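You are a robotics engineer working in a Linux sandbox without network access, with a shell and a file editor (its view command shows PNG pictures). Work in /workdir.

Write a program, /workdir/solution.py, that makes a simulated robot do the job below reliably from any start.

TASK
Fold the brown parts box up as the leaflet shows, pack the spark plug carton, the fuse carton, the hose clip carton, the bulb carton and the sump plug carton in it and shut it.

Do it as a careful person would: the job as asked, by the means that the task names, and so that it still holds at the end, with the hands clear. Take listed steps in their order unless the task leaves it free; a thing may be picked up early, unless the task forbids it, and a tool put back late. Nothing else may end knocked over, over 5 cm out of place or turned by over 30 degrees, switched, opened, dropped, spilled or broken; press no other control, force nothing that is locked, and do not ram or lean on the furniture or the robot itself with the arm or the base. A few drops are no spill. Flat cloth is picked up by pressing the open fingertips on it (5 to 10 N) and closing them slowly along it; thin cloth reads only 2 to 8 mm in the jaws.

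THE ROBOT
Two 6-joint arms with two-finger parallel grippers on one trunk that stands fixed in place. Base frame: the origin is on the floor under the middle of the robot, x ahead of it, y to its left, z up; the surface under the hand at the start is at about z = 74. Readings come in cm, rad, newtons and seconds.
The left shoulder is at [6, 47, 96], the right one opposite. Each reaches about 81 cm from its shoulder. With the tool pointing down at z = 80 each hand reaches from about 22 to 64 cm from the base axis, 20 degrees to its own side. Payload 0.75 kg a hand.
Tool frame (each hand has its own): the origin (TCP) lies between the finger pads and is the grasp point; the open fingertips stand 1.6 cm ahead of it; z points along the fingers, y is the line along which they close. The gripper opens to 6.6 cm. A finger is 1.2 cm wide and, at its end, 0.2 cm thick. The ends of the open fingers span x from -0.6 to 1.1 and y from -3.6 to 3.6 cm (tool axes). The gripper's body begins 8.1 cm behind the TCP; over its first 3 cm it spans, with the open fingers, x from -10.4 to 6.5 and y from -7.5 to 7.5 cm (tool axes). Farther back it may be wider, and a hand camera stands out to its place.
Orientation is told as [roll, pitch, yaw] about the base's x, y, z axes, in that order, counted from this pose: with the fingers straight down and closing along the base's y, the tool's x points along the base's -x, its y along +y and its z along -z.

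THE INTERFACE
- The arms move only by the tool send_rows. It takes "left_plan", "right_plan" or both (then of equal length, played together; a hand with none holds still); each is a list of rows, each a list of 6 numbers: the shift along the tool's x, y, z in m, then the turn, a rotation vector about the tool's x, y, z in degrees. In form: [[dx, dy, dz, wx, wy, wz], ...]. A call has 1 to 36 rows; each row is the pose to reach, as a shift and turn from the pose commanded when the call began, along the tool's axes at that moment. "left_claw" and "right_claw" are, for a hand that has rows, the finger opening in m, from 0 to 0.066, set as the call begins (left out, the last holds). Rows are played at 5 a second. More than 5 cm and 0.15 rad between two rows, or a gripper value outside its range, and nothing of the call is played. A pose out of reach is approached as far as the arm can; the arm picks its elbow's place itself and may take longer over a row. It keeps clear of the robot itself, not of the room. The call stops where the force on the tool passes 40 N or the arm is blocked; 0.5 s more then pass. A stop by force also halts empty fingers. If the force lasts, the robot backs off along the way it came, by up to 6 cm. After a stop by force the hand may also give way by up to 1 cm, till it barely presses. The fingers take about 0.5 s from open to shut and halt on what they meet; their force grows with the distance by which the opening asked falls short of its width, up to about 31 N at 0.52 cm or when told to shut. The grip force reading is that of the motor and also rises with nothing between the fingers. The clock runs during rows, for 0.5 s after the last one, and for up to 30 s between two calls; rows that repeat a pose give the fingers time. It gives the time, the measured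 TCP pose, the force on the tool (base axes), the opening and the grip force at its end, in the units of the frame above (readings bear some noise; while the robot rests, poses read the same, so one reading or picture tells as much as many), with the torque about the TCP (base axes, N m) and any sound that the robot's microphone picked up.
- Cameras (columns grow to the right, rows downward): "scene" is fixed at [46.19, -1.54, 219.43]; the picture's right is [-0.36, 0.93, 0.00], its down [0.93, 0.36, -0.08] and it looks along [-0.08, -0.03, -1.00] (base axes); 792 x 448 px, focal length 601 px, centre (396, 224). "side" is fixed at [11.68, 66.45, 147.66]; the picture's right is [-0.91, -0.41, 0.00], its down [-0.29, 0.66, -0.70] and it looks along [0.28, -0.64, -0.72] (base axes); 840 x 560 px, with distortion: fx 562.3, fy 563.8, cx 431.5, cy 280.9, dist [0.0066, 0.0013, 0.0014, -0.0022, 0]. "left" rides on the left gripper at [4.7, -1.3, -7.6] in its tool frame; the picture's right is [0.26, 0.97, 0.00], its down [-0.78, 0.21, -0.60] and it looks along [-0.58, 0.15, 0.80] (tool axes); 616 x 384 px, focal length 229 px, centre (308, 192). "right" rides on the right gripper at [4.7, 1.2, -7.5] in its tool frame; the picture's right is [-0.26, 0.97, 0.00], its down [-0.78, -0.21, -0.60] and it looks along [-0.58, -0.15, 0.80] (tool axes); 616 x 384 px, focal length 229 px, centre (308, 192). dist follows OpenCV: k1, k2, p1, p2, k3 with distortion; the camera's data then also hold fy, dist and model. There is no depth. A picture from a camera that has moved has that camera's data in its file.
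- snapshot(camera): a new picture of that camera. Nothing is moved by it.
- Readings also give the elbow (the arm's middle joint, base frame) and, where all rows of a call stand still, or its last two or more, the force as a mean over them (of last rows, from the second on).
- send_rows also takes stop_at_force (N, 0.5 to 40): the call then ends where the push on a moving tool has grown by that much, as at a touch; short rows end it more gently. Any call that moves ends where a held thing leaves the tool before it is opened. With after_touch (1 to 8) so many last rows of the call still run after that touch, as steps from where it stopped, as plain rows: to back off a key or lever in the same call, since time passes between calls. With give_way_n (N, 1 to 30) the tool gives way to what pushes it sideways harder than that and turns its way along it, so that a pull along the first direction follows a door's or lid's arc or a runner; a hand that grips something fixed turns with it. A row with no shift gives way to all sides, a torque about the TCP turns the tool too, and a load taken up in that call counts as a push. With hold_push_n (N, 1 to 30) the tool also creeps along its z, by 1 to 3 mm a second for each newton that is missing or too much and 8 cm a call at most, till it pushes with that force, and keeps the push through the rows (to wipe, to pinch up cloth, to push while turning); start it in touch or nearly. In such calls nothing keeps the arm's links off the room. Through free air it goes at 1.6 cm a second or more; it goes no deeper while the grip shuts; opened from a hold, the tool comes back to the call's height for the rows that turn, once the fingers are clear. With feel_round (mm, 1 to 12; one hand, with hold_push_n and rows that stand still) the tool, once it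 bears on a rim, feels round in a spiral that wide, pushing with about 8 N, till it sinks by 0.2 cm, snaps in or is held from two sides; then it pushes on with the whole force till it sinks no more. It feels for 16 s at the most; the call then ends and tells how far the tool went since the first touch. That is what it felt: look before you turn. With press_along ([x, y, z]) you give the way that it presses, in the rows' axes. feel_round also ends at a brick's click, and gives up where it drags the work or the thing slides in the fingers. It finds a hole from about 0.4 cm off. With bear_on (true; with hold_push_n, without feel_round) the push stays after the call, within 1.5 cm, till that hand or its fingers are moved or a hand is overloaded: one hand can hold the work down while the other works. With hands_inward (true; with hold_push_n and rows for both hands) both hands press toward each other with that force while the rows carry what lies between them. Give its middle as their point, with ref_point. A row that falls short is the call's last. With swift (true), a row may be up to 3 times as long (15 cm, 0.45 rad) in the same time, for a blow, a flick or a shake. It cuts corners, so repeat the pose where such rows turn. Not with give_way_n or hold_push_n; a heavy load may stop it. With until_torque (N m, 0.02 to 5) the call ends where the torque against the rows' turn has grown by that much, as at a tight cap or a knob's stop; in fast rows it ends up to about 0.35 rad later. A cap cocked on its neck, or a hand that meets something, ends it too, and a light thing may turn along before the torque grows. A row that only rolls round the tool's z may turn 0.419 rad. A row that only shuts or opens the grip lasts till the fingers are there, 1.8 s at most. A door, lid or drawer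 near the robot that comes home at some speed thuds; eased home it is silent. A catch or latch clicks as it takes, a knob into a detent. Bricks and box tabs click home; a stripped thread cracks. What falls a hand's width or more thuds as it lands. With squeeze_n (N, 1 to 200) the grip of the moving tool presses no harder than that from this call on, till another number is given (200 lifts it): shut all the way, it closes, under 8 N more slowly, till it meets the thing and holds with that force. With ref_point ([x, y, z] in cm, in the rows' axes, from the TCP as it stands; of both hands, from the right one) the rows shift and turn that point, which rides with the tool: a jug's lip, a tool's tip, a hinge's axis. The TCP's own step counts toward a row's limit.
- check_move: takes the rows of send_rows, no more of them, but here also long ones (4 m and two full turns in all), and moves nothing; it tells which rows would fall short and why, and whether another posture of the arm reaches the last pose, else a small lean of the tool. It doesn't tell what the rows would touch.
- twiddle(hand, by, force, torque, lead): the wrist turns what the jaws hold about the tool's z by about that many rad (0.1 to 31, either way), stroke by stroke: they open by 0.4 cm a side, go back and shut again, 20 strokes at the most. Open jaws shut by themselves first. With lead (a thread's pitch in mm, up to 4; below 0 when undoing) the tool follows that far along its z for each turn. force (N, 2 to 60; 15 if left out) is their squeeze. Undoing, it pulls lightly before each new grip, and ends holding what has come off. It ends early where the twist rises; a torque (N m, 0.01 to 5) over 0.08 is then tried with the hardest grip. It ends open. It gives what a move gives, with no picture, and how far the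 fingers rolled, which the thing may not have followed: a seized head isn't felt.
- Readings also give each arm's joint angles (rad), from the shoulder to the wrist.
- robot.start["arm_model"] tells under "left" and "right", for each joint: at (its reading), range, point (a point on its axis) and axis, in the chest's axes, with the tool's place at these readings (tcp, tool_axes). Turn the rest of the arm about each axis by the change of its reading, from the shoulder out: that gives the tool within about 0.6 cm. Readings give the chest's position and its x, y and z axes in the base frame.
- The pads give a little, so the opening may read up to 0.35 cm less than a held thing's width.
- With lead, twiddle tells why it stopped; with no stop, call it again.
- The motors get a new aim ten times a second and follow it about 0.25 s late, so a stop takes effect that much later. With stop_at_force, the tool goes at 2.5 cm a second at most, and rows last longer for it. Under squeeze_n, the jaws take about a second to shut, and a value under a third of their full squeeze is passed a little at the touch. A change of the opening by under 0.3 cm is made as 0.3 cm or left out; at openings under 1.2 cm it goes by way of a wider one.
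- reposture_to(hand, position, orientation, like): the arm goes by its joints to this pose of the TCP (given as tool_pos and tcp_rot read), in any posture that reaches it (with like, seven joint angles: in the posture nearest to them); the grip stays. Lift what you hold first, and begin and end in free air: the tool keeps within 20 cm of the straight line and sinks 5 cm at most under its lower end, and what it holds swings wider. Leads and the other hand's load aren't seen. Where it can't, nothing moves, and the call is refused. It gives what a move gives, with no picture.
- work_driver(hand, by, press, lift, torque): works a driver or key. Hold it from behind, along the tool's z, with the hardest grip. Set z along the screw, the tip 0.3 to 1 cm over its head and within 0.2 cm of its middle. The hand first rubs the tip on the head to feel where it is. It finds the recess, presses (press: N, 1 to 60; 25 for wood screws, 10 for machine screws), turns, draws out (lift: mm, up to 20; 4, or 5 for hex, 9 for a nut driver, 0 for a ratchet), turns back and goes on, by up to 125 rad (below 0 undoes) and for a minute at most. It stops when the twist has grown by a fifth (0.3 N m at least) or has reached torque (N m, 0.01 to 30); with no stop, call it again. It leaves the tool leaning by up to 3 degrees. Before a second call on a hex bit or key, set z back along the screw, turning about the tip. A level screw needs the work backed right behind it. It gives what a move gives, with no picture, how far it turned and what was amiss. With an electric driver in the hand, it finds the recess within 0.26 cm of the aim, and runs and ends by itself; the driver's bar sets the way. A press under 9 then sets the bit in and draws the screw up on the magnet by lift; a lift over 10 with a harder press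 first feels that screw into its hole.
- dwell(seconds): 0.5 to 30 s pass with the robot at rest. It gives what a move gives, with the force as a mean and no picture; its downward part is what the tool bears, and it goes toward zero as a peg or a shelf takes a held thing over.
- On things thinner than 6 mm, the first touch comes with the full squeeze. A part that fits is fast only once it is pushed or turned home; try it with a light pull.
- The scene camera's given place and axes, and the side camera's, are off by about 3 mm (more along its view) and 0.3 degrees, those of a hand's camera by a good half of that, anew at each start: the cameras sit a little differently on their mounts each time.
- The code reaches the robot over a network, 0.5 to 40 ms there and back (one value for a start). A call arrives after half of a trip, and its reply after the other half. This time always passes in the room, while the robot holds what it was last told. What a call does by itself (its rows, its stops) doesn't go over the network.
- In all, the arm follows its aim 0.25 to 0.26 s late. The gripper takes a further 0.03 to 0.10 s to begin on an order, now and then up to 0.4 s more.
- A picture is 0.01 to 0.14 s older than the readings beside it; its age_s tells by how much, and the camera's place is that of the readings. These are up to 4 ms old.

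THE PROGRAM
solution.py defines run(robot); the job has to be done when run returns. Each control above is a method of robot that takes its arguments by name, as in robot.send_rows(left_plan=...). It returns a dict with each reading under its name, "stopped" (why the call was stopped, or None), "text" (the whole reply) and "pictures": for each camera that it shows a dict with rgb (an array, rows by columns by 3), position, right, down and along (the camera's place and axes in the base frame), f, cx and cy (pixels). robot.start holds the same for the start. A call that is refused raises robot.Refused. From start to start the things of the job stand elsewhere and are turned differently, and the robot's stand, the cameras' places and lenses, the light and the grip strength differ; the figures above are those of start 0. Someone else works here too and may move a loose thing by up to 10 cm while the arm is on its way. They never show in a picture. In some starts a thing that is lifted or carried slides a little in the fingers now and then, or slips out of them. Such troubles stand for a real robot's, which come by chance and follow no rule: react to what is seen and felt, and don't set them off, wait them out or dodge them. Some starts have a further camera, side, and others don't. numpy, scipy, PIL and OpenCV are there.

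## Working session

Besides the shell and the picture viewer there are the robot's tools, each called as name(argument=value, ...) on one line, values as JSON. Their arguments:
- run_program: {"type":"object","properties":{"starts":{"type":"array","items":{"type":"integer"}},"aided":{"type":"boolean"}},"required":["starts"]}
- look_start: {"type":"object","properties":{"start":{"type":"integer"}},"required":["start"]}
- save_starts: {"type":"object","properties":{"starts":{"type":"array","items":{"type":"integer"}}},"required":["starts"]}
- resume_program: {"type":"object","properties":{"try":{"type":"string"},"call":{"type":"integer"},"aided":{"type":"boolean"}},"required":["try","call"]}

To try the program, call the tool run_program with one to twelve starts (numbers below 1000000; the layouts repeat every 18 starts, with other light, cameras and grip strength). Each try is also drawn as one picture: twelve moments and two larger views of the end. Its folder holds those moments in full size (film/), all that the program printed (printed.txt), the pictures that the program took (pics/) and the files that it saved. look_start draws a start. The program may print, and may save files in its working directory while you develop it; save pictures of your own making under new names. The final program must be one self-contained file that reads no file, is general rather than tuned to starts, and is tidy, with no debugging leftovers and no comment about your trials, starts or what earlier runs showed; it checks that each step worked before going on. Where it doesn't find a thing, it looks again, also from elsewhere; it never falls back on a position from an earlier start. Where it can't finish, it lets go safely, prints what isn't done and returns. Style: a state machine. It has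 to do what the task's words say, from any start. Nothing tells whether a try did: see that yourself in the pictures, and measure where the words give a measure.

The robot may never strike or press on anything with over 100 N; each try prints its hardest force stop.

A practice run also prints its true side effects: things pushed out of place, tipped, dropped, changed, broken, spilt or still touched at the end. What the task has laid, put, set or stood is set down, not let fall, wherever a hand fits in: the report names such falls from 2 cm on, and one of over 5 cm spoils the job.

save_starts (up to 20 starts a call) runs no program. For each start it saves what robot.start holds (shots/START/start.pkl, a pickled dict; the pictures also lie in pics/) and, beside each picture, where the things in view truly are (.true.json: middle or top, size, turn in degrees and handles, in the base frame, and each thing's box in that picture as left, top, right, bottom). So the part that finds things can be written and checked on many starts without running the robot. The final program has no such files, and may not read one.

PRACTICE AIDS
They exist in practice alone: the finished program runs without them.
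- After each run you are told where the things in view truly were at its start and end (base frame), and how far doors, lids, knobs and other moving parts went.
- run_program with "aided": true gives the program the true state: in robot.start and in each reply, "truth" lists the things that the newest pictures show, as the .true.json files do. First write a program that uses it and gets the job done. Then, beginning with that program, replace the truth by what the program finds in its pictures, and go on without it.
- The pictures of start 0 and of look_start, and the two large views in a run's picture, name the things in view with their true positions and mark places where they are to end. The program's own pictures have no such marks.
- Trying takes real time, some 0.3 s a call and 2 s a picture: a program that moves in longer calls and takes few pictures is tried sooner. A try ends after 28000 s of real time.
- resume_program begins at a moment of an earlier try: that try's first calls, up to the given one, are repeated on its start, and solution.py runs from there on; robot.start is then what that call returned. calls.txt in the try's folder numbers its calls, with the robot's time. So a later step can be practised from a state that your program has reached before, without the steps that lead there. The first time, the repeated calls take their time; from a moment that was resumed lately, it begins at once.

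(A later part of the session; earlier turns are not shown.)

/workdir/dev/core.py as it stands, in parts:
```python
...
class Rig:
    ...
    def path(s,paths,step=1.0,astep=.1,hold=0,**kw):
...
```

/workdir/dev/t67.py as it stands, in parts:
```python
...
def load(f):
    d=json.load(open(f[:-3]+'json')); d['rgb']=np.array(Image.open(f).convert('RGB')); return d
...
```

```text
truly, at the start (base frame, cm): brown parts box middle [35.1, -3.8, 74.1], turned 145.0 degrees; spark plug carton middle [29.3, 34.5, 75.1], turned -163.0 degrees; brown parts box inside top [35.0, -4.0, 74.3], turned 145.0 degrees; fuse carton middle [32.2, 22.2, 75.0], turned 117.0 degrees; hose clip carton middle [56.1, 22.1, 75.2], turned 164.0 degrees; bulb carton middle [35.2, -42.4, 75.1], turned 135.0 degrees; sump plug carton middle [56.4, -46.1, 75.1], turned 38.0 degrees; brown parts box right front ear middle [30.4, 11.7, 74.1], turned to -0.0 degrees (shut 90.0, open 0.0); brown parts box back wall middle [29.3, -12.1, 74.1], turned to -0.0 degrees (shut 90.0, open 0.0); brown parts box wall top middle [42.6, 6.9, 74.1], turned to -0.0 degrees (shut 90.0, open 0.0); brown parts box right side middle [24.6, 3.5, 74.1], turned to 0.0 degrees (shut 90.0, open 0.0); brown parts box inner wall middle [44.3, 9.3, 74.1], turned to -0.0 degrees (shut 90.0, open 0.0); brown parts box front wall middle [40.9, 4.4, 74.1], turned to -0.0 degrees (shut 90.0, open 0.0); brown parts box lid middle [23.8, -19.9, 74.1], turned to -0.0 degrees (shut 90.0, open 0.0); brown parts box left back ear middle [39.8, -19.4, 74.1], turned to 0.0 degrees (shut 90.0, open 0.0); brown parts box left lid wing middle [33.2, -26.9, 74.1], turned to 0.0 degrees (shut 90.0, open 0.0)
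truly, at the end (base frame, cm): brown parts box middle [36.1, 1.9, 74.1], turned 179.0 degrees; spark plug carton middle [40.3, 4.7, 75.4], turned 179.0 degrees; brown parts box inside top [36.1, 1.7, 74.3], turned 179.0 degrees; fuse carton middle [31.3, 4.6, 75.3], turned -180.0 degrees; hose clip carton middle [36.4, -1.3, 75.5], turned 88.0 degrees; bulb carton middle [40.9, -1.1, 75.4], turned -91.0 degrees; sump plug carton middle [31.0, -0.6, 75.4], turned 88.0 degrees
truly, parts that move: brown parts box right front ear turns from 90 (shut) to 0 (open) degrees: -0 at the start, -55.2 to 151.3 on the way, 89.6 at the end; brown parts box back wall turns from 90 (shut) to 0 (open) degrees: -0 at the start, -2 to 90.6 on the way, 87.8 at the end; brown parts box wall top turns from 90 (shut) to 0 (open) degrees: -0 at the start, -0.4 to 94.9 on the way, 91 at the end; brown parts box right side turns from 90 (shut) to 0 (open) degrees: 0 at the start, 0 to 153.8 on the way, 90.2 at the end; brown parts box inner wall turns from 90 (shut) to 0 (open) degrees: -0 at the start, -0.1 to 140 on the way, 88.2 at the end; brown parts box front wall turns from 90 (shut) to 0 (open) degrees: -0 at the start, -0 to 90.5 on the way, 89.5 at the end; brown parts box lid turns from 90 (shut) to 0 (open) degrees: -0 at the start, -0.1 to 94.8 on the way, 94.8 at the end; brown parts box left back ear turns from 90 (shut) to 0 (open) degrees: 0 at the start, -65.6 to 158.2 on the way, 93.4 at the end
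The box is folded, packed and shut.

start 123: the program ran to its end; ended at 1128 s after 661 calls; force stops 0; side effects: none; picture: runs/100_start123/film.png
truly, at the start (base frame, cm): brown parts box middle [44.2, 5.6, 74.1], turned 171.0 degrees; spark plug carton middle [38.7, 34.1, 75.1], turned -120.0 degrees; brown parts box inside top [44.2, 5.4, 74.3], turned 171.0 degrees; fuse carton middle [25.4, 27.9, 75.0], turned 162.0 degrees; hose clip carton middle [45.3, 48.1, 75.2], turned 133.0 degrees; bulb carton middle [25.6, -28.0, 75.1], turned 14.0 degrees; sump plug carton middle [58.5, -28.8, 75.1], turned 2.0 degrees; brown parts box right back ear middle [30.0, -2.3, 74.1], turned to 0.0 degrees (shut 90.0, open 0.0); brown parts box right lid wing middle [29.5, -12.2, 74.1], turned to 0.0 degrees (shut 90.0, open 0.0); brown parts box back wall middle [42.6, -4.3, 74.1], turned to -0.0 degrees (shut 90.0, open 0.0); brown parts box lid middle [41.1, -13.8, 74.1], turned to 0.0 degrees (shut 90.0, open 0.0); brown parts box right side middle [31.6, 7.6, 74.1], turned to 0.0 degrees (shut 90.0, open 0.0); brown parts box inner wall middle [46.8, 21.4, 74.1], turned to -0.0 degrees (shut 90.0, open 0.0); brown parts box wall top middle [46.3, 18.5, 74.1], turned to -0.0 degrees (shut 90.0, open 0.0); brown parts box lid flap middle [39.7, -22.8, 74.1], turned to 0.0 degrees (shut 90.0, open 0.0); brown parts box front wall middle [45.8, 15.6, 74.1], turned to -0.0 degrees (shut 90.0, open 0.0)
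truly, at the end (base frame, cm): brown parts box middle [35.7, 2.1, 74.1], turned -179.0 degrees; spark plug carton middle [39.7, 4.8, 75.4], turned -180.0 degrees; brown parts box inside top [35.7, 2.0, 74.3], turned -179.0 degrees; fuse carton middle [30.8, 4.5, 75.3], turned 1.0 degrees; hose clip carton middle [35.7, -0.8, 75.5], turned 90.0 degrees; bulb carton middle [40.3, -1.0, 75.4], turned -89.0 degrees; sump plug carton middle [30.7, -0.5, 75.4], turned 92.0 degrees; amber lens middle [37.8, 76.2, 75.9], turned -90.0 degrees; clear lens middle [37.8, 85.9, 75.9], turned -90.0 degrees
truly, parts that move: brown parts box right back ear turns from 90 (shut) to 0 (open) degrees: 0 at the start, -62.7 to 166.6 on the way, 98.7 at the end; brown parts box right lid wing turns from 90 (shut) to 0 (open) degrees: 0 at the start, 0 to 155 on the way, 92.3 at the end; brown parts box back wall turns from 90 (shut) to 0 (open) degrees: -0 at the start, -2.2 to 90.7 on the way, 88.7 at the end; brown parts box lid turns from 90 (shut) to 0 (open) degrees: 0 at the start, -2 to 94.6 on the way, 94.6 at the end; brown parts box right side turns from 90 (shut) to 0 (open) degrees: 0 at the start, 0 to 156 on the way, 90.2 at the end; brown parts box inner wall turns from 90 (shut) to 0 (open) degrees: -0 at the start, -0.1 to 140.2 on the way, 88.2 at the end; brown parts box wall top turns from 90 (shut) to 0 (open) degrees: -0 at the start, -0.4 to 94.3 on the way, 91 at the end; brown parts box lid flap turns from 90 (shut) to 0 (open) degrees: 0 at the start, -19.7 to 121.5 on the way, 85.1 at the end
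Could not pack the cartons: stopped in row 8 (right hand): the held thing left the tool; the commanded pose is now the measured one
The box is folded, packed and shut.
```

```bash
cd /workdir/runs; ls 100_start111 | head; cut -c1-220 100_start111/calls.txt | grep -n -i "blocked\|left the tool" | head; wc -l 100_start111/calls.txt; ls 100_start111/pics | tail -40 | tr '\n' ' '
```

```text
calls.txt
film
film.png
pics
printed.txt
solution.py
647 100_start111/calls.txt
583_left.json 583_left.png 584_scene.json 584_scene.png 587_left.json 587_left.png 588_right.json 588_right.png 589_scene.json 589_scene.png 604_left.json 604_left.png 605_right.json 605_right.png 606_scene.json 606_scene.png 619_scene.json 619_scene.png 620_scene.json 620_scene.png 622_left.json 622_left.png 623_scene.json 623_scene.png 628_right.json 628_right.png 645_right.json 645_right.png 649_right.json 649_right.png 667_right.json 667_right.png 676_scene.json 676_scene.png 677_scene.json 677_scene.png 679_left.json 679_left.png 680_scene.json 680_scene.png 
```

View /workdir/runs/100_start111/film.png

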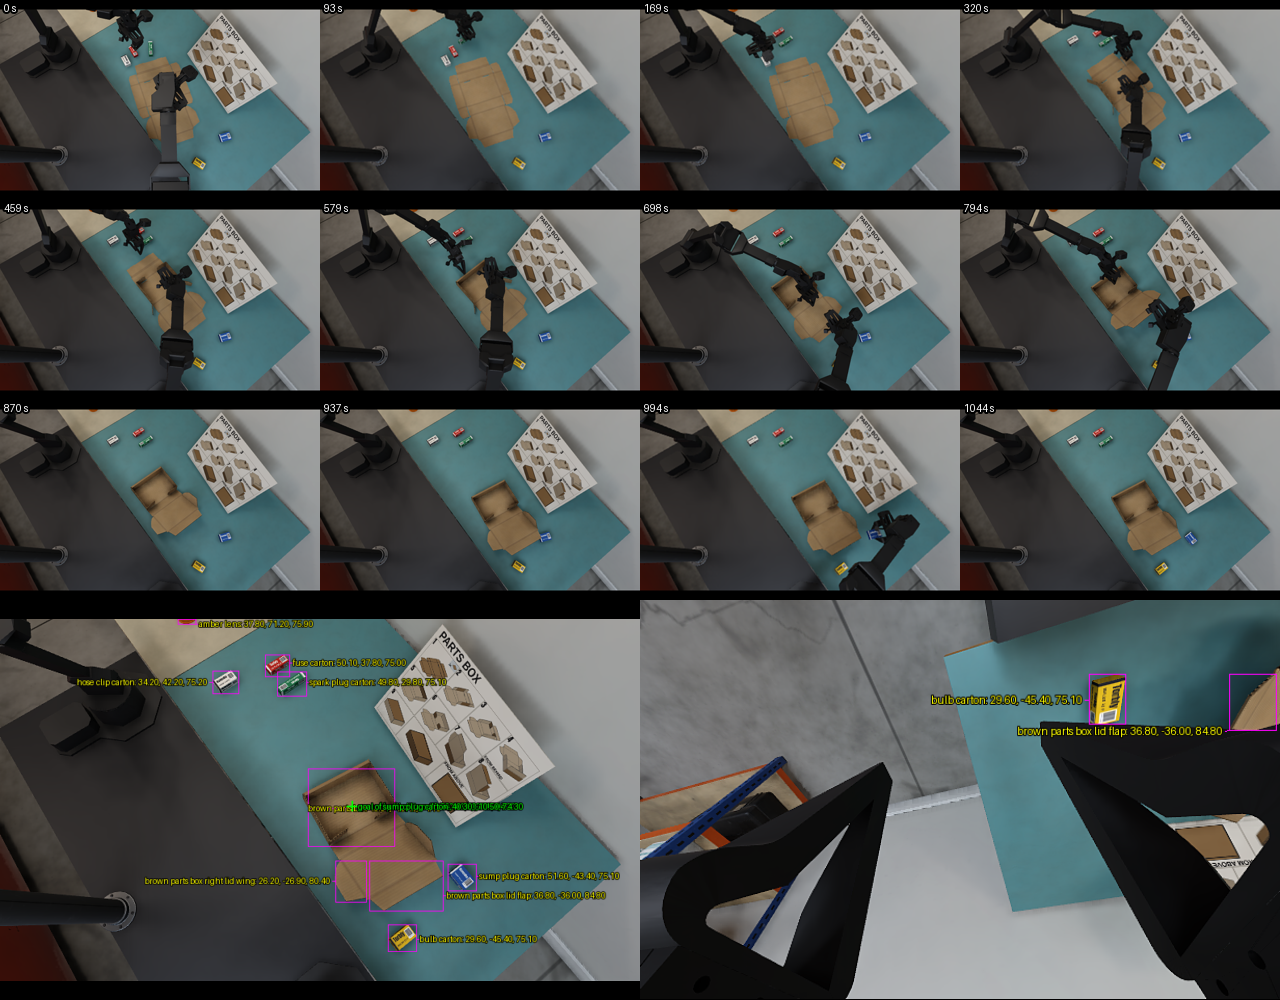

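View /workdir/runs/100_start116/film.png

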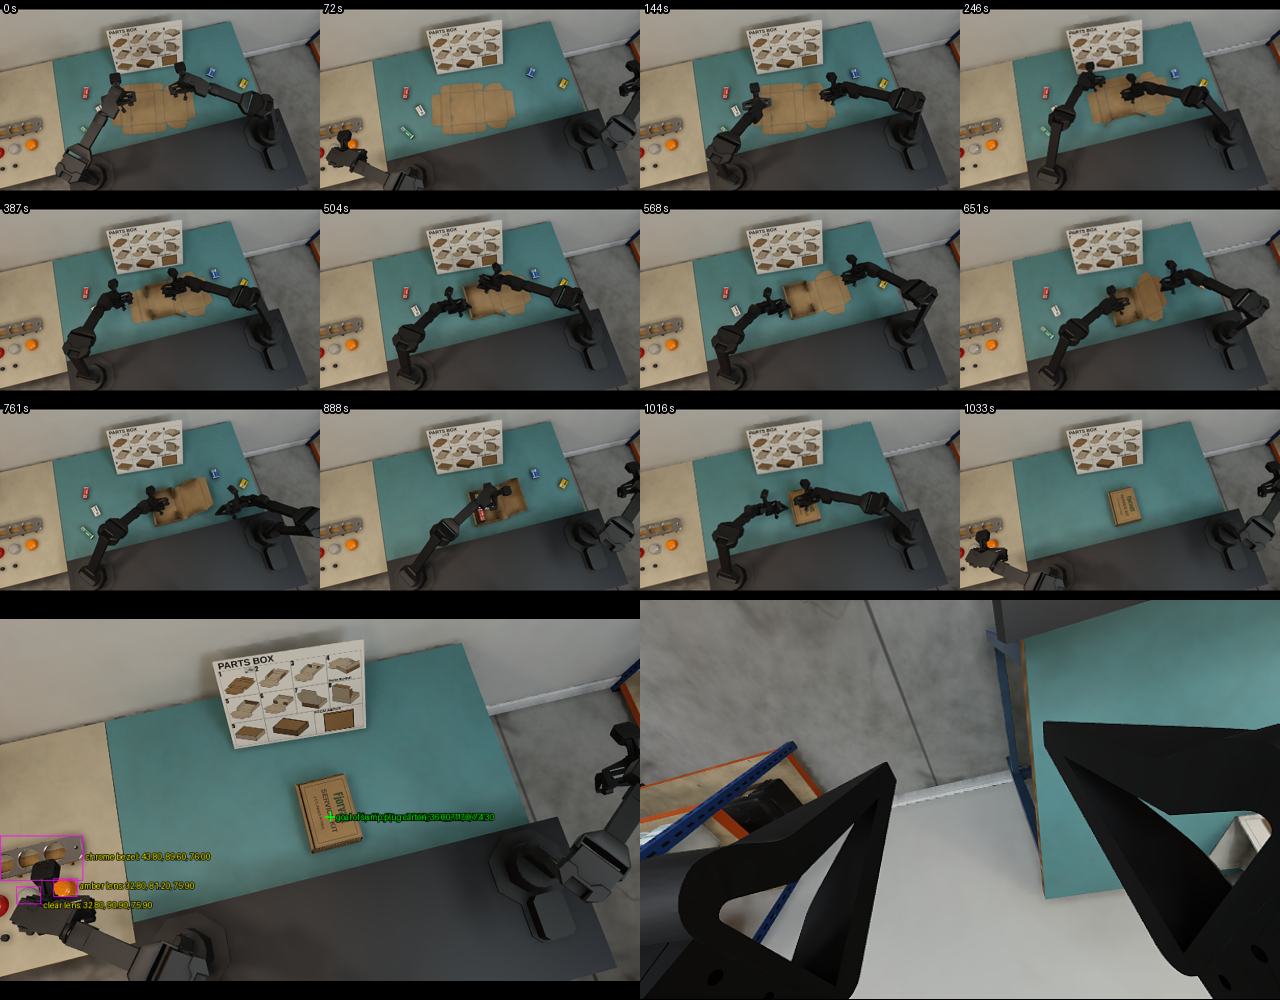

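View /workdir/runs/100_start120/film.png

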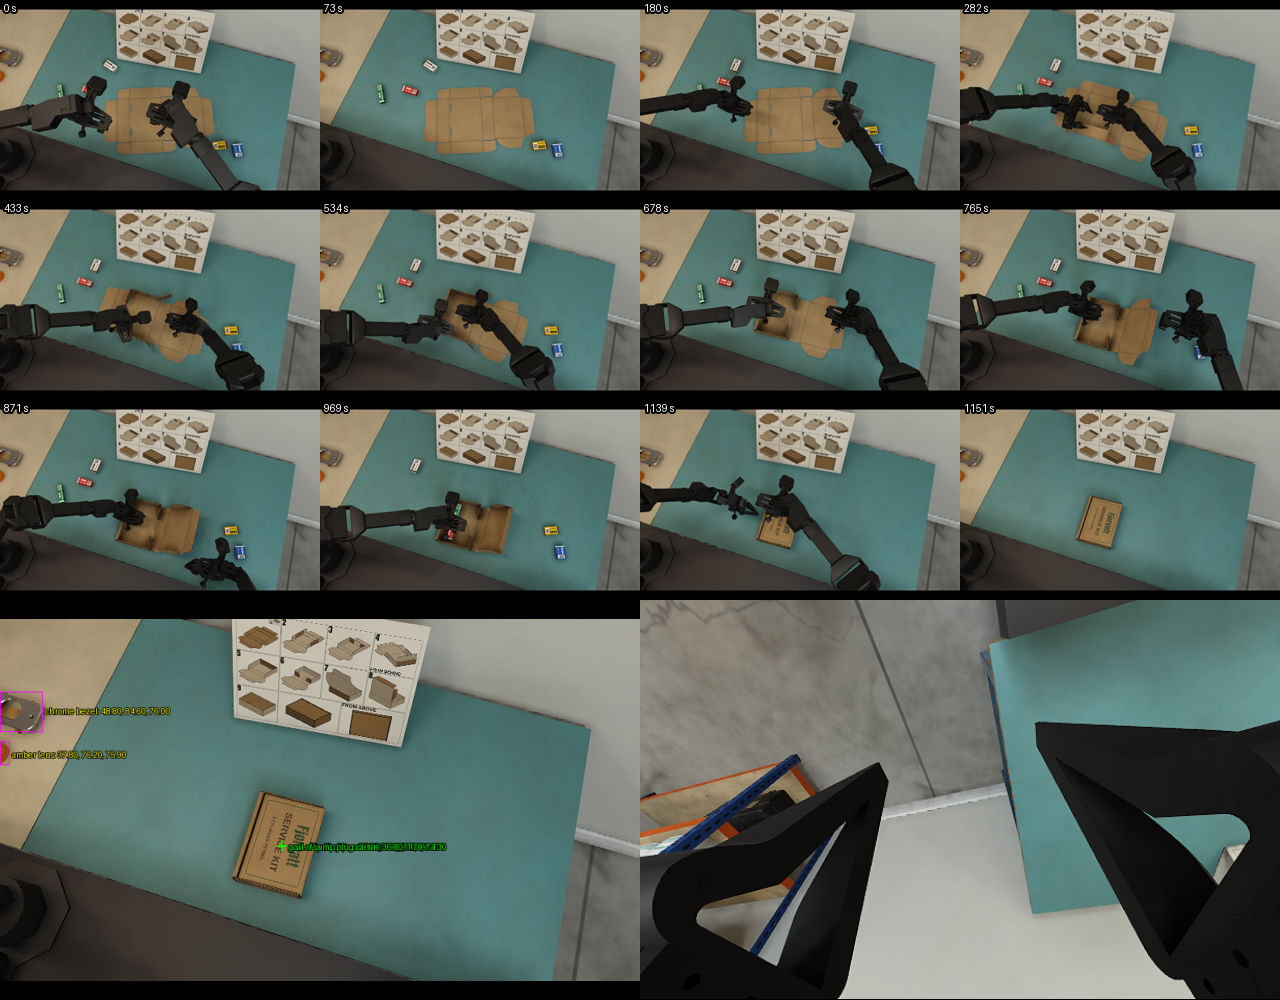

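```bash
cd /workdir/runs; for s in 116 120 118; do echo $s; ls 100_start$s/pics | grep png | sort -n | tail -22 | tr '\n' ' '; echo; done; ls 100_start111/pics | grep png | sort -n | tail -42 | tr '\n' ' '; echo; sed -n '520,585p' 100_start111/calls.txt | cut -c1-200; cat ../dev/m.py
```

```text
116
529_left.png 530_scene.png 533_left.png 551_left.png 552_left.png 553_scene.png 556_left.png 574_left.png 575_left.png 576_scene.png 581_right.png 600_right.png 601_right.png 602_scene.png 606_right.png 625_right.png 626_right.png 627_scene.png 655_left.png 656_right.png 657_scene.png 661_scene.png 
120
611_left.png 612_scene.png 615_left.png 635_left.png 636_left.png 637_scene.png 640_left.png 660_left.png 661_left.png 662_scene.png 667_right.png 687_right.png 688_right.png 689_scene.png 693_right.png 715_right.png 716_right.png 717_scene.png 744_left.png 745_right.png 746_scene.png 750_scene.png 
118
516_left.png 517_scene.png 520_left.png 541_left.png 542_left.png 543_scene.png 546_left.png 565_left.png 566_left.png 567_scene.png 572_right.png 592_right.png 593_right.png 594_scene.png 598_right.png 616_right.png 617_right.png 618_scene.png 647_left.png 648_right.png 649_scene.png 653_scene.png 
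490_right.png 491_scene.png 506_left.png 507_right.png 508_scene.png 513_left.png 514_right.png 515_scene.png 532_left.png 533_right.png 534_scene.png 537_left.png 538_right.png 539_scene.png 553_left.png 554_right.png 555_scene.png 566_left.png 567_right.png 568_scene.png 580_scene.png 581_scene.png 583_left.png 584_scene.png 587_left.png 588_right.png 589_scene.png 604_left.png 605_right.png 606_scene.png 619_scene.png 620_scene.png 622_left.png 623_scene.png 628_right.png 645_right.png 649_right.png 667_right.png 676_scene.png 677_scene.png 679_left.png 680_scene.png 
520 831.1 s send_rows
521 832.8 s send_rows
522 834.7 s send_rows
523 844.2 s dwell
524 846.2 s send_rows
525 847.7 s send_rows
526 847.7 s snapshot
527 847.7 s snapshot
528 847.8 s snapshot
529 850.4 s send_rows
530 851.5 s send_rows
531 852.7 s send_rows
532 853.8 s send_rows
533 854.9 s send_rows
534 856.2 s send_rows
535 857.4 s send_rows
536 858.5 s send_rows
537 859.8 s send_rows
538 866.0 s send_rows
539 869.9 s send_rows
540 869.9 s snapshot
541 870.1 s snapshot
542 875.1 s send_rows
543 875.1 s snapshot
544 875.2 s snapshot
545 881.6 s send_rows
546 883.6 s send_rows
547 883.6 s snapshot
548 883.6 s snapshot
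549 883.6 s snapshot
550 885.7 s send_rows
551 887.2 s send_rows
552 888.3 s send_rows
553 890.2 s send_rows
554 891.6 s send_rows
555 892.5 s send_rows
556 893.4 s send_rows
557 894.9 s send_rows
558 896.9 s send_rows
559 898.6 s send_rows
560 900.5 s send_rows
561 910.0 s dwell
562 912.0 s send_rows
563 913.5 s send_rows
564 913.5 s snapshot
565 913.5 s snapshot
566 913.6 s snapshot
567 916.2 s send_rows
568 917.3 s send_rows
569 919.1 s send_rows
570 919.8 s send_rows
571 920.9 s send_rows
572 922.1 s send_rows
573 923.6 s send_rows
574 924.7 s send_rows
575 925.8 s send_rows
576 927.1 s send_rows
577 933.3 s send_rows
578 936.8 s send_rows
579 936.8 s snapshot
580 937.2 s snapshot
581 944.0 s send_rows
582 944.0 s snapshot
583 944.0 s snapshot
584 948.4 s send_rows
585 954.3 s send_rows
import sys,cv2,numpy as np
run=sys.argv[1]; ims=[cv2.resize(cv2.imread(f'/workdir/runs/{run}/pics/{n}.png'),(616,384)) for n in sys.argv[2:]]
for im,n in zip(ims,sys.argv[2:]): cv2.putText(im,n,(4,16),0,.55,(0,255,255),2)
while len(ims)%3: ims.append(ims[0]*0)
cv2.imwrite('v.png',np.vstack([np.hstack(ims[i:i+3]) for i in range(0,len(ims),3)]))
```

```bash
cd /workdir/dev; python m.py 100_start116 625_right 626_right 627_scene; cp v.png v1.png; python m.py 100_start120 715_right 716_right 717_scene; cp v.png v2.png; python m.py 100_start118 616_right 617_right 649_scene; python - <<'E'
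import cv2,numpy as np
cv2.imwrite('va.png',np.vstack([cv2.imread(f) for f in ('v1.png','v2.png','v.png')]))
E
python m.py 100_start111 553_left 554_right 555_scene 566_left 567_right 568_scene 604_left 605_right 606_scene; grep -n "def turn_wing" -A36 ../src/f_folding.py; grep -n "def come_in" -A14 ../src/f_folding.py; tail -3 ../runs/100_start111/printed.txt
```

```text
357:    def turn_wing(self, side, top):
358-        """Grip a wing and swing it in about its hinge."""
359-        arm, wing = self.rear, sided('wing', side)
360-        first, sunk = self.box.angle[wing], 43 - self.box.angle['back']
361-        slope = 55 + 0.45 * sunk * (side * sunk > 0)  # steeper to a low near wing, flatter to a high far one
362-
363-        def grip(angle):  # a flat wing is taken askew, which keeps the wrist bent
364-            return self.at_wing(side, 3 * cos(angle), 3 * sin(angle), slope, max(angle, 36), 20)
365-
366-        self.come_in(arm, grip(first), OPEN)
367-        self.pinch(arm, wing, 1.1)
368-        self.go(arm, [grip(angle) for angle in np.linspace(first, top, 12)[1:]], turn=0.11, rest=1)
369-        self.dwell(4)
370-        self.go(arm, [grip(angle) for angle in np.linspace(top, 0.6 * top, 6)[1:]], turn=0.11)
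371-        self.go(arm, [arm.goal], claw=4, rest=1)
372-        self.draw_back(arm, 8, rest=1)
373-        self.look({'back': (15, 75), wing: (0, 120)}, arm)
374-
375-    def iron_wing(self, side, top):
376-        """Slide the fingers in over a turned wing, one of them behind the lid, and so bend it over to an angle."""
377-        arm, wing = self.rear, sided('wing', side)
378-        wide, middle, narrow = 5.4, 4.4, 4.5 * sin(top) + CARD
379-        slope = self.box.angle['back'] + self.box.angle['lid'] - 2
380-
381-        def astride(outward, gap, clear):
382-            return self.at_wing(side, outward, gap / 2 - CARD / 2 - clear, slope)
383-
384-        self.come_in(arm, astride(4.5 * cos(self.box.angle[wing]) + 2.1, wide, 2.1), wide)
385-        if side > 0 and np.linalg.norm(arm.pose.p - arm.goal.p) > 0.9:  # the robot keeps the hand off its deck
386-            self.packing_place = PACKING_PLACE._replace(x=min(self.box.centre[0] + 2, 38))
387-            raise Trouble(f'the hand has no room beside the {wing}')
388-        self.go(arm, [astride(0.4, wide, 2.1)], -side * X, step=0.7, rest=1)
389-        self.go(arm, [astride(-1.3, middle, 0.7)], claw=middle, step=0.4, rest=1)
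390-        if np.linalg.norm(arm.pose.p - arm.goal.p) < 1.4:
391-            self.go(arm, [astride(-3.4, narrow, 0.1)], claw=narrow, step=0.4, rest=1)
392-            self.dwell(self.SET_TIME)
393-        self.go(arm, [astride(3.5, narrow, 0.1)], NO_PUSH)  # if they opened now, they would catch the wing's edge
350:    def come_in(self, arm, pose, claw):
351-        """Come to a pose along the fingers, and settle just before it."""
352-        self.swing(arm, Pose(pose.p - 8 * pose.R[:, 2], pose.R), claw=claw)
353-        self.go(arm, [Pose(pose.p - 3.5 * pose.R[:, 2], pose.R)], step=2, rest=1, learn=True)
354-        self.settle(arm, 0.25)
355-        self.go(arm, [pose], rest=1)
356-
357-    def turn_wing(self, side, top):
358-        """Grip a wing and swing it in about its hinge."""
359-        arm, wing = self.rear, sided('wing', side)
360-        first, sunk = self.box.angle[wing], 43 - self.box.angle['back']
361-        slope = 55 + 0.45 * sunk * (side * sunk > 0)  # steeper to a low near wing, flatter to a high far one
362-
363-        def grip(angle):  # a flat wing is taken askew, which keeps the wrist bent
364-            return self.at_wing(side, 3 * cos(angle), 3 * sin(angle), slope, max(angle, 36), 20)
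Could not fold the lid's wings in and crease its flap: the hands have no room to slide the box
Could not fold the lid's wings in and crease its flap: the hands have no room to slide the box
Not done: fold the lid's wings in and crease its flap; pack the cartons; shut the lid
```

View /workdir/dev/va.png

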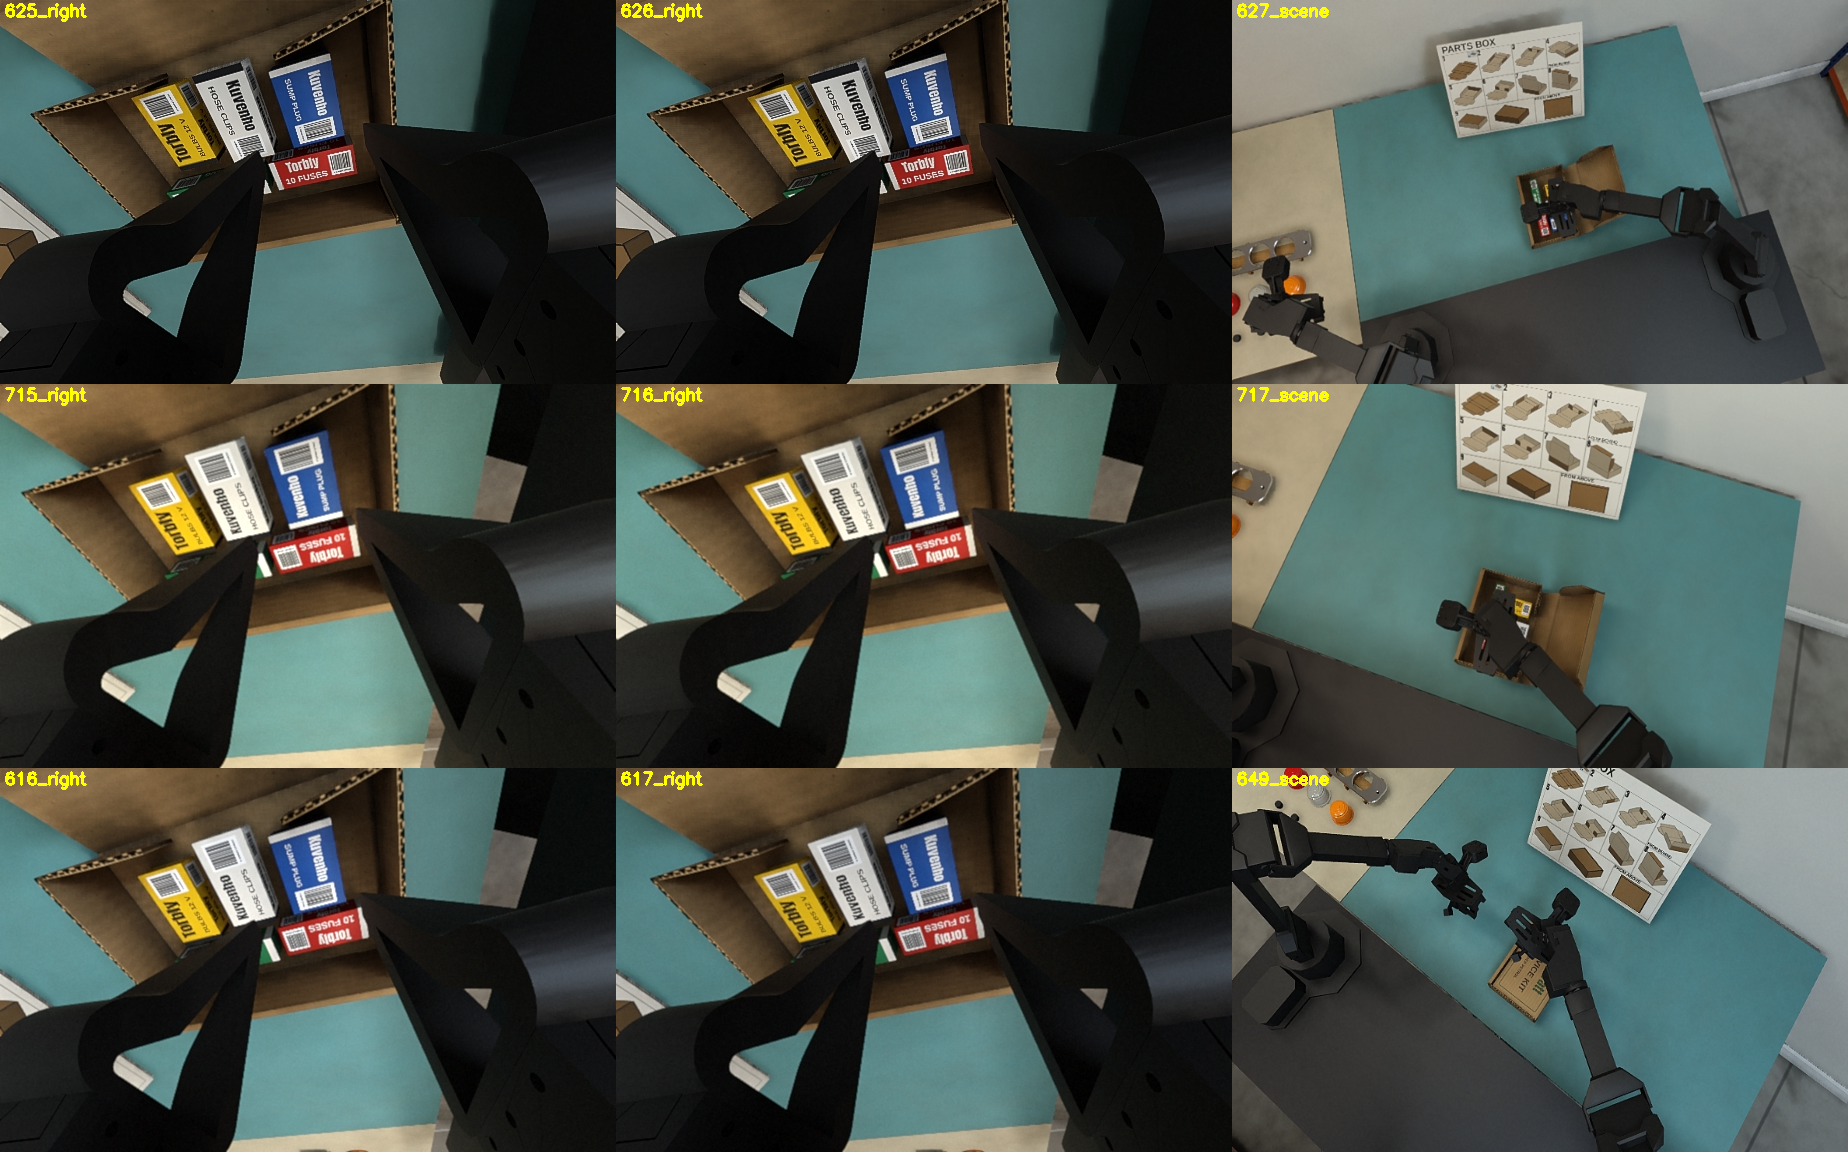

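View /workdir/dev/v.png

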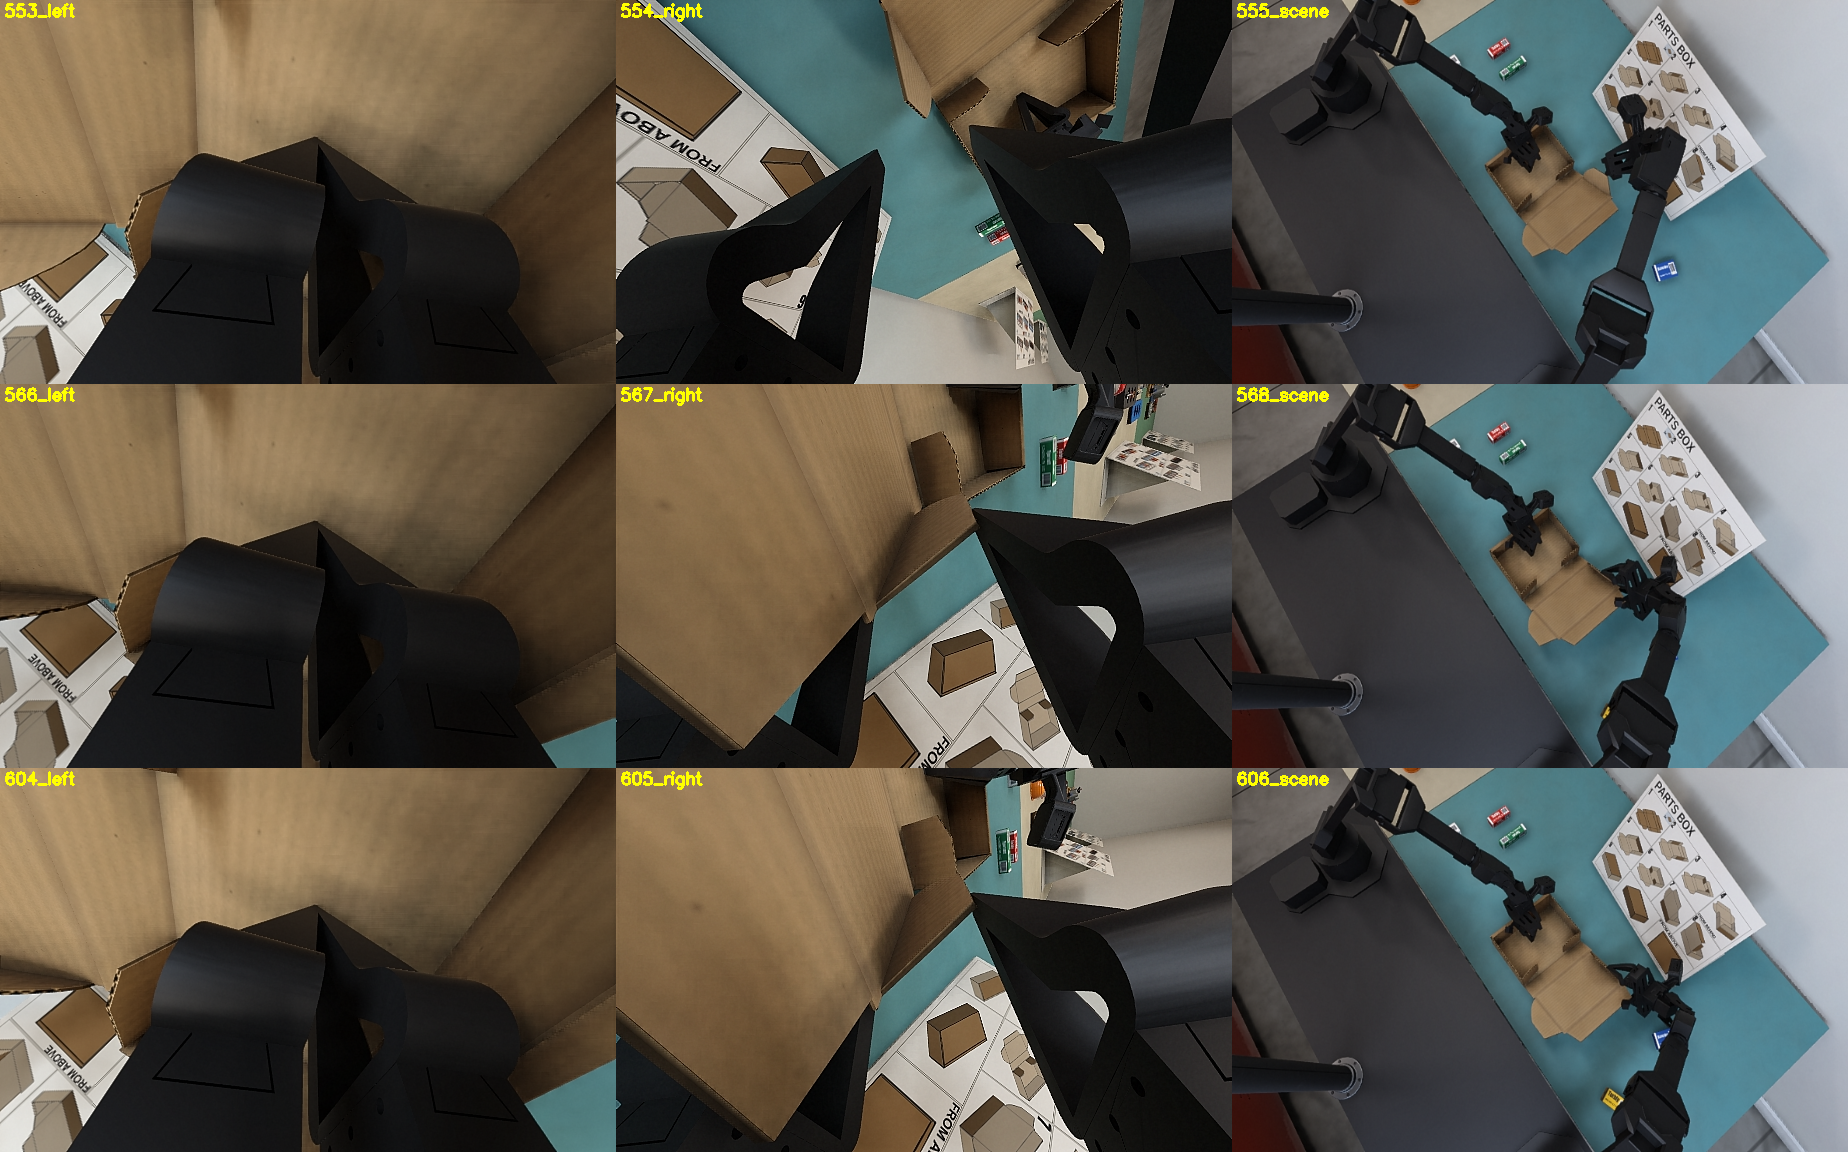

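```bash
cd /workdir/runs; python - <<'E'
import json,glob,os,re,numpy as np
for s in (111,114,116,120):
    print(s)
    fs=sorted(glob.glob(f'100_start{s}/pics/*_right.json'),key=lambda f:int(os.path.basename(f).split('_')[0]))
    for f in fs:
        d=json.load(open(f)); p=d.get('position'); 
        if p and p[0]>46 and p[1]<-5 and p[2]<100 and int(os.path.basename(f).split('_')[0])>380: print('  ',os.path.basename(f),np.round(p,1),np.round(d['along'],2))
E
grep -n "def at_wing" -A16 ../src/f_folding.py; grep -n "    def play" -A40 ../src/c_motion.py
```

```text
111
   649_right.json [ 48.9 -38.9  92.9] [ 0.21 -0.21 -0.95]
   667_right.json [ 53.1 -42.2  94.4] [-0.16 -0.25 -0.95]
114
   618_right.json [ 51.2 -41.2  89.1] [ 0.74 -0.14 -0.66]
116
120
340:    def at_wing(self, side, outward, inward, slope, angle=0, slant=0):
341-        """The pose with the fingers coming down a slope along a wing's hinge, in the wing's plane at an angle.
342-
343-        Their tips lie so far outward of the hinge, and so far off the lid toward its inner side.
344-        """
345-        back, lid = self.box.angle['back'], self.box.angle['lid']
346-        out = side * X * cos(angle) + bearing(slope + 90) * sin(angle)
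347-        point = self.on_lid(back, lid, 10) + side * (9.69 + outward) * X + inward * bearing(back + lid + 90)
348-        return self.tool(point, -bearing(slope) * cos(slant) - out * sin(slant), side * out)
349-
350-    def come_in(self, arm, pose, claw):
351-        """Come to a pose along the fingers, and settle just before it."""
352-        self.swing(arm, Pose(pose.p - 8 * pose.R[:, 2], pose.R), claw=claw)
353-        self.go(arm, [Pose(pose.p - 3.5 * pose.R[:, 2], pose.R)], step=2, rest=1, learn=True)
354-        self.settle(arm, 0.25)
355-        self.go(arm, [pose], rest=1)
356-
181:    def play(self, *plans, **options):
182-        count = max(len(plan.rows) for plan in plans)
183-        before = {plan.arm: plan.arm.q for plan in plans}
184-        aims = []
185-        for arm, rows, _, push, _ in plans:
186-            change = 0 if push is None else push - arm.push
187-            pushes = [arm.push + change * min(1, (k + 1) / min(count, 3)) for k in range(count)]
188-            aims.append([arm.sent] + [arm.aim(rows[min(k, len(rows) - 1)], pushes[k]) for k in range(count)])
189-            arm.push = arm.push + change
190-        rows = self.subdivide(list(before), np.array(aims).swapaxes(0, 1))
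191-        options.update({plan.arm.name + '_claw': plan.claw / 100 for plan in plans if plan.claw is not None})
192-        while rows:
193-            rows = rows[self.send(list(before), rows[:36], options):]
194-        for arm, *_, learn in plans:
195-            trailing = (abs(arm.q - before[arm]) > 0.004) & (abs(arm.heading) > 0.9)
196-            arm.learned = 0.8 * (arm.wanted - arm.q) * trailing * learn
197-            arm.bias += arm.learned
198-
199-    @staticmethod
200-    def subdivide(arms, aims):
201-        """Rows of joint aims, with rows put in where a step is longer than the robot takes."""
202-        rows = []
203-        for a, b in zip(aims, aims[1:]):
204-            for count in range(1, 40):
205-                between = [a + (b - a) * k / count for k in range(count + 1)]
206-                poses = [[arm.forward(row[k]) for row in between] for k, arm in enumerate(arms)]
207-                if all(np.linalg.norm(m.p - n.p) < 4.5 and turn_between(m.R, n.R) < 0.14
208-                       for each in poses for m, n in zip(each, each[1:])):
209-                    break
210-            rows += between[1:]
211-        return rows
212-
213-    def send(self, arms, rows, options):
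214-        """Send rows of joint aims as one call; tell how many of them are done with."""
215-        plans = {}
216-        for k, arm in enumerate(arms):
217-            p, R = arm.forward(arm.sent)
218-            plans[arm.name + '_plan'] = [vec(*R.T @ (pose.p - p) / 100, *np.degrees(rotvec(R.T @ pose.R))).tolist()
219-                                         for pose in (arm.forward(row[k]) for row in rows)]
220-        reply = self.take(self.robot.send_rows(**plans, **options))
221-        for k, arm in enumerate(arms):
```

```bash
cd /workdir/runs; python - <<'E'
import json,glob,os,re,numpy as np
for s,lo,hi in ((111,530,610),(114,470,560),(116,430,520),(120,510,600)):
    print(s)
    fs=sorted(glob.glob(f'100_start{s}/pics/*_right.json'),key=lambda f:int(os.path.basename(f).split('_')[0]))
    for f in fs:
        d=json.load(open(f)); p=d.get('position'); n=int(os.path.basename(f).split('_')[0])
        if lo<n<hi: print('  ',os.path.basename(f),np.round(p,1),np.round(d['along'],2))
E
sed -n '221,250p' ../src/c_motion.py
```

```text
111
   533_right.json [ 32.4 -25.2 106.7] [ 0.55  0.32 -0.77]
   538_right.json [ 32.2 -27.1 110. ] [ 0.55  0.25 -0.8 ]
   554_right.json [ 47.  -22.8 103.2] [ 0.2   0.77 -0.6 ]
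   567_right.json [ 43.8 -24.8  94.4] [ 0.48  0.6  -0.64]
   588_right.json [ 31.4 -26.8 106.9] [ 0.55  0.23 -0.8 ]
   605_right.json [ 43.5 -28.6  92.1] [ 0.53  0.7  -0.48]
114
   478_right.json [ 46.9 -22.9 102.6] [ 0.2   0.72 -0.67]
   493_right.json [ 45.2 -28.1  98.2] [ 0.55  0.52 -0.65]
   507_right.json [ 22.6 -15.7 104.1] [ 0.16 -0.37 -0.92]
   522_right.json [ 18.1 -28.9  97.2] [ 0.57  0.52 -0.63]
   536_right.json [ 30.5 -28.1 107.8] [ 0.55  0.15 -0.82]
116
   435_right.json [ 31.9 -27.4 109.5] [ 0.55  0.2  -0.81]
   450_right.json [ 46.6 -22.8 102.8] [ 0.21  0.74 -0.64]
   462_right.json [ 44.5 -27.4  99.2] [ 0.58  0.47 -0.66]
   475_right.json [ 22.2 -15.5 104. ] [ 0.12 -0.34 -0.93]
   487_right.json [ 18.  -29.5  96.4] [ 0.59  0.51 -0.62]
   501_right.json [ 31.1 -27.4 107. ] [ 0.56  0.18 -0.81]
120
   514_right.json [ 32.4 -27.  107.6] [ 0.56  0.19 -0.8 ]
   529_right.json [ 47.5 -21.7 102.1] [ 0.19  0.7  -0.68]
   543_right.json [ 45.2 -26.2  98.4] [ 0.56  0.47 -0.68]
   557_right.json [ 22.8 -14.2 103.8] [ 0.22 -0.39 -0.89]
   570_right.json [ 19.  -27.7  98.2] [ 0.56  0.5  -0.67]
   584_right.json [ 32.8 -27.6 107.3] [ 0.57  0.19 -0.8 ]
        for k, arm in enumerate(arms):
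            arm.sent = rows[-1][k]
        if not reply['stopped']:
            return len(rows)
        lost_hold = 'left the tool' in reply['text']
        if self.carrying or not lost_hold:
            for arm in self.arms:
                arm.restart()
            raise Trouble(reply['stopped'])
        aims = np.array([arm.sent for arm in self.arms])
        for arm in self.arms:
            arm.sent = arm.q + arm.lag(arm.q, 0)
        done = int(re.search(r'in row (\d+)', reply['text'])[1])
        aims[[self.arms.index(arm) for arm in arms]] = rows[min(done, len(rows)) - 1]
        self.send(self.arms, self.subdivide(self.arms, np.array([[arm.sent for arm in self.arms], aims]))[:36], {})
        return done

    def settle(self, arm, tolerance):
        """Shift the aims until the arm's readings meet its goal."""
        for _ in range(3):
            if np.linalg.norm(arm.pose.p - arm.goal.p) < tolerance:
                return
            if arm.force[2] > 14 and arm.pose.p[2] > arm.goal.p[2] + 0.4:
                raise Trouble(f'the {arm.name} hand has come down on something')
            short = arm.wanted - arm.q
            behind = short * arm.heading > 0
            beyond = ~behind & (abs(short) > 0.0012)
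            arm.bias += short * (behind + 0.7 * beyond) - arm.learned
            arm.heading = np.where(beyond, np.sign(short), arm.heading)
            self.play(Plan(arm, [arm.wanted] * 2, None, None, False))
```

```bash
cd /workdir/dev; python m.py 100_start114 492_left 493_right 494_scene; cp v.png v1.png; python m.py 100_start111 568_scene 581_scene 587_left 589_scene 606_scene 619_scene; python - <<'E'
import cv2,numpy as np
cv2.imwrite('va.png',np.vstack([cv2.imread(f) for f in ('v1.png','v.png')]))
E
```

```text
(no output)
```

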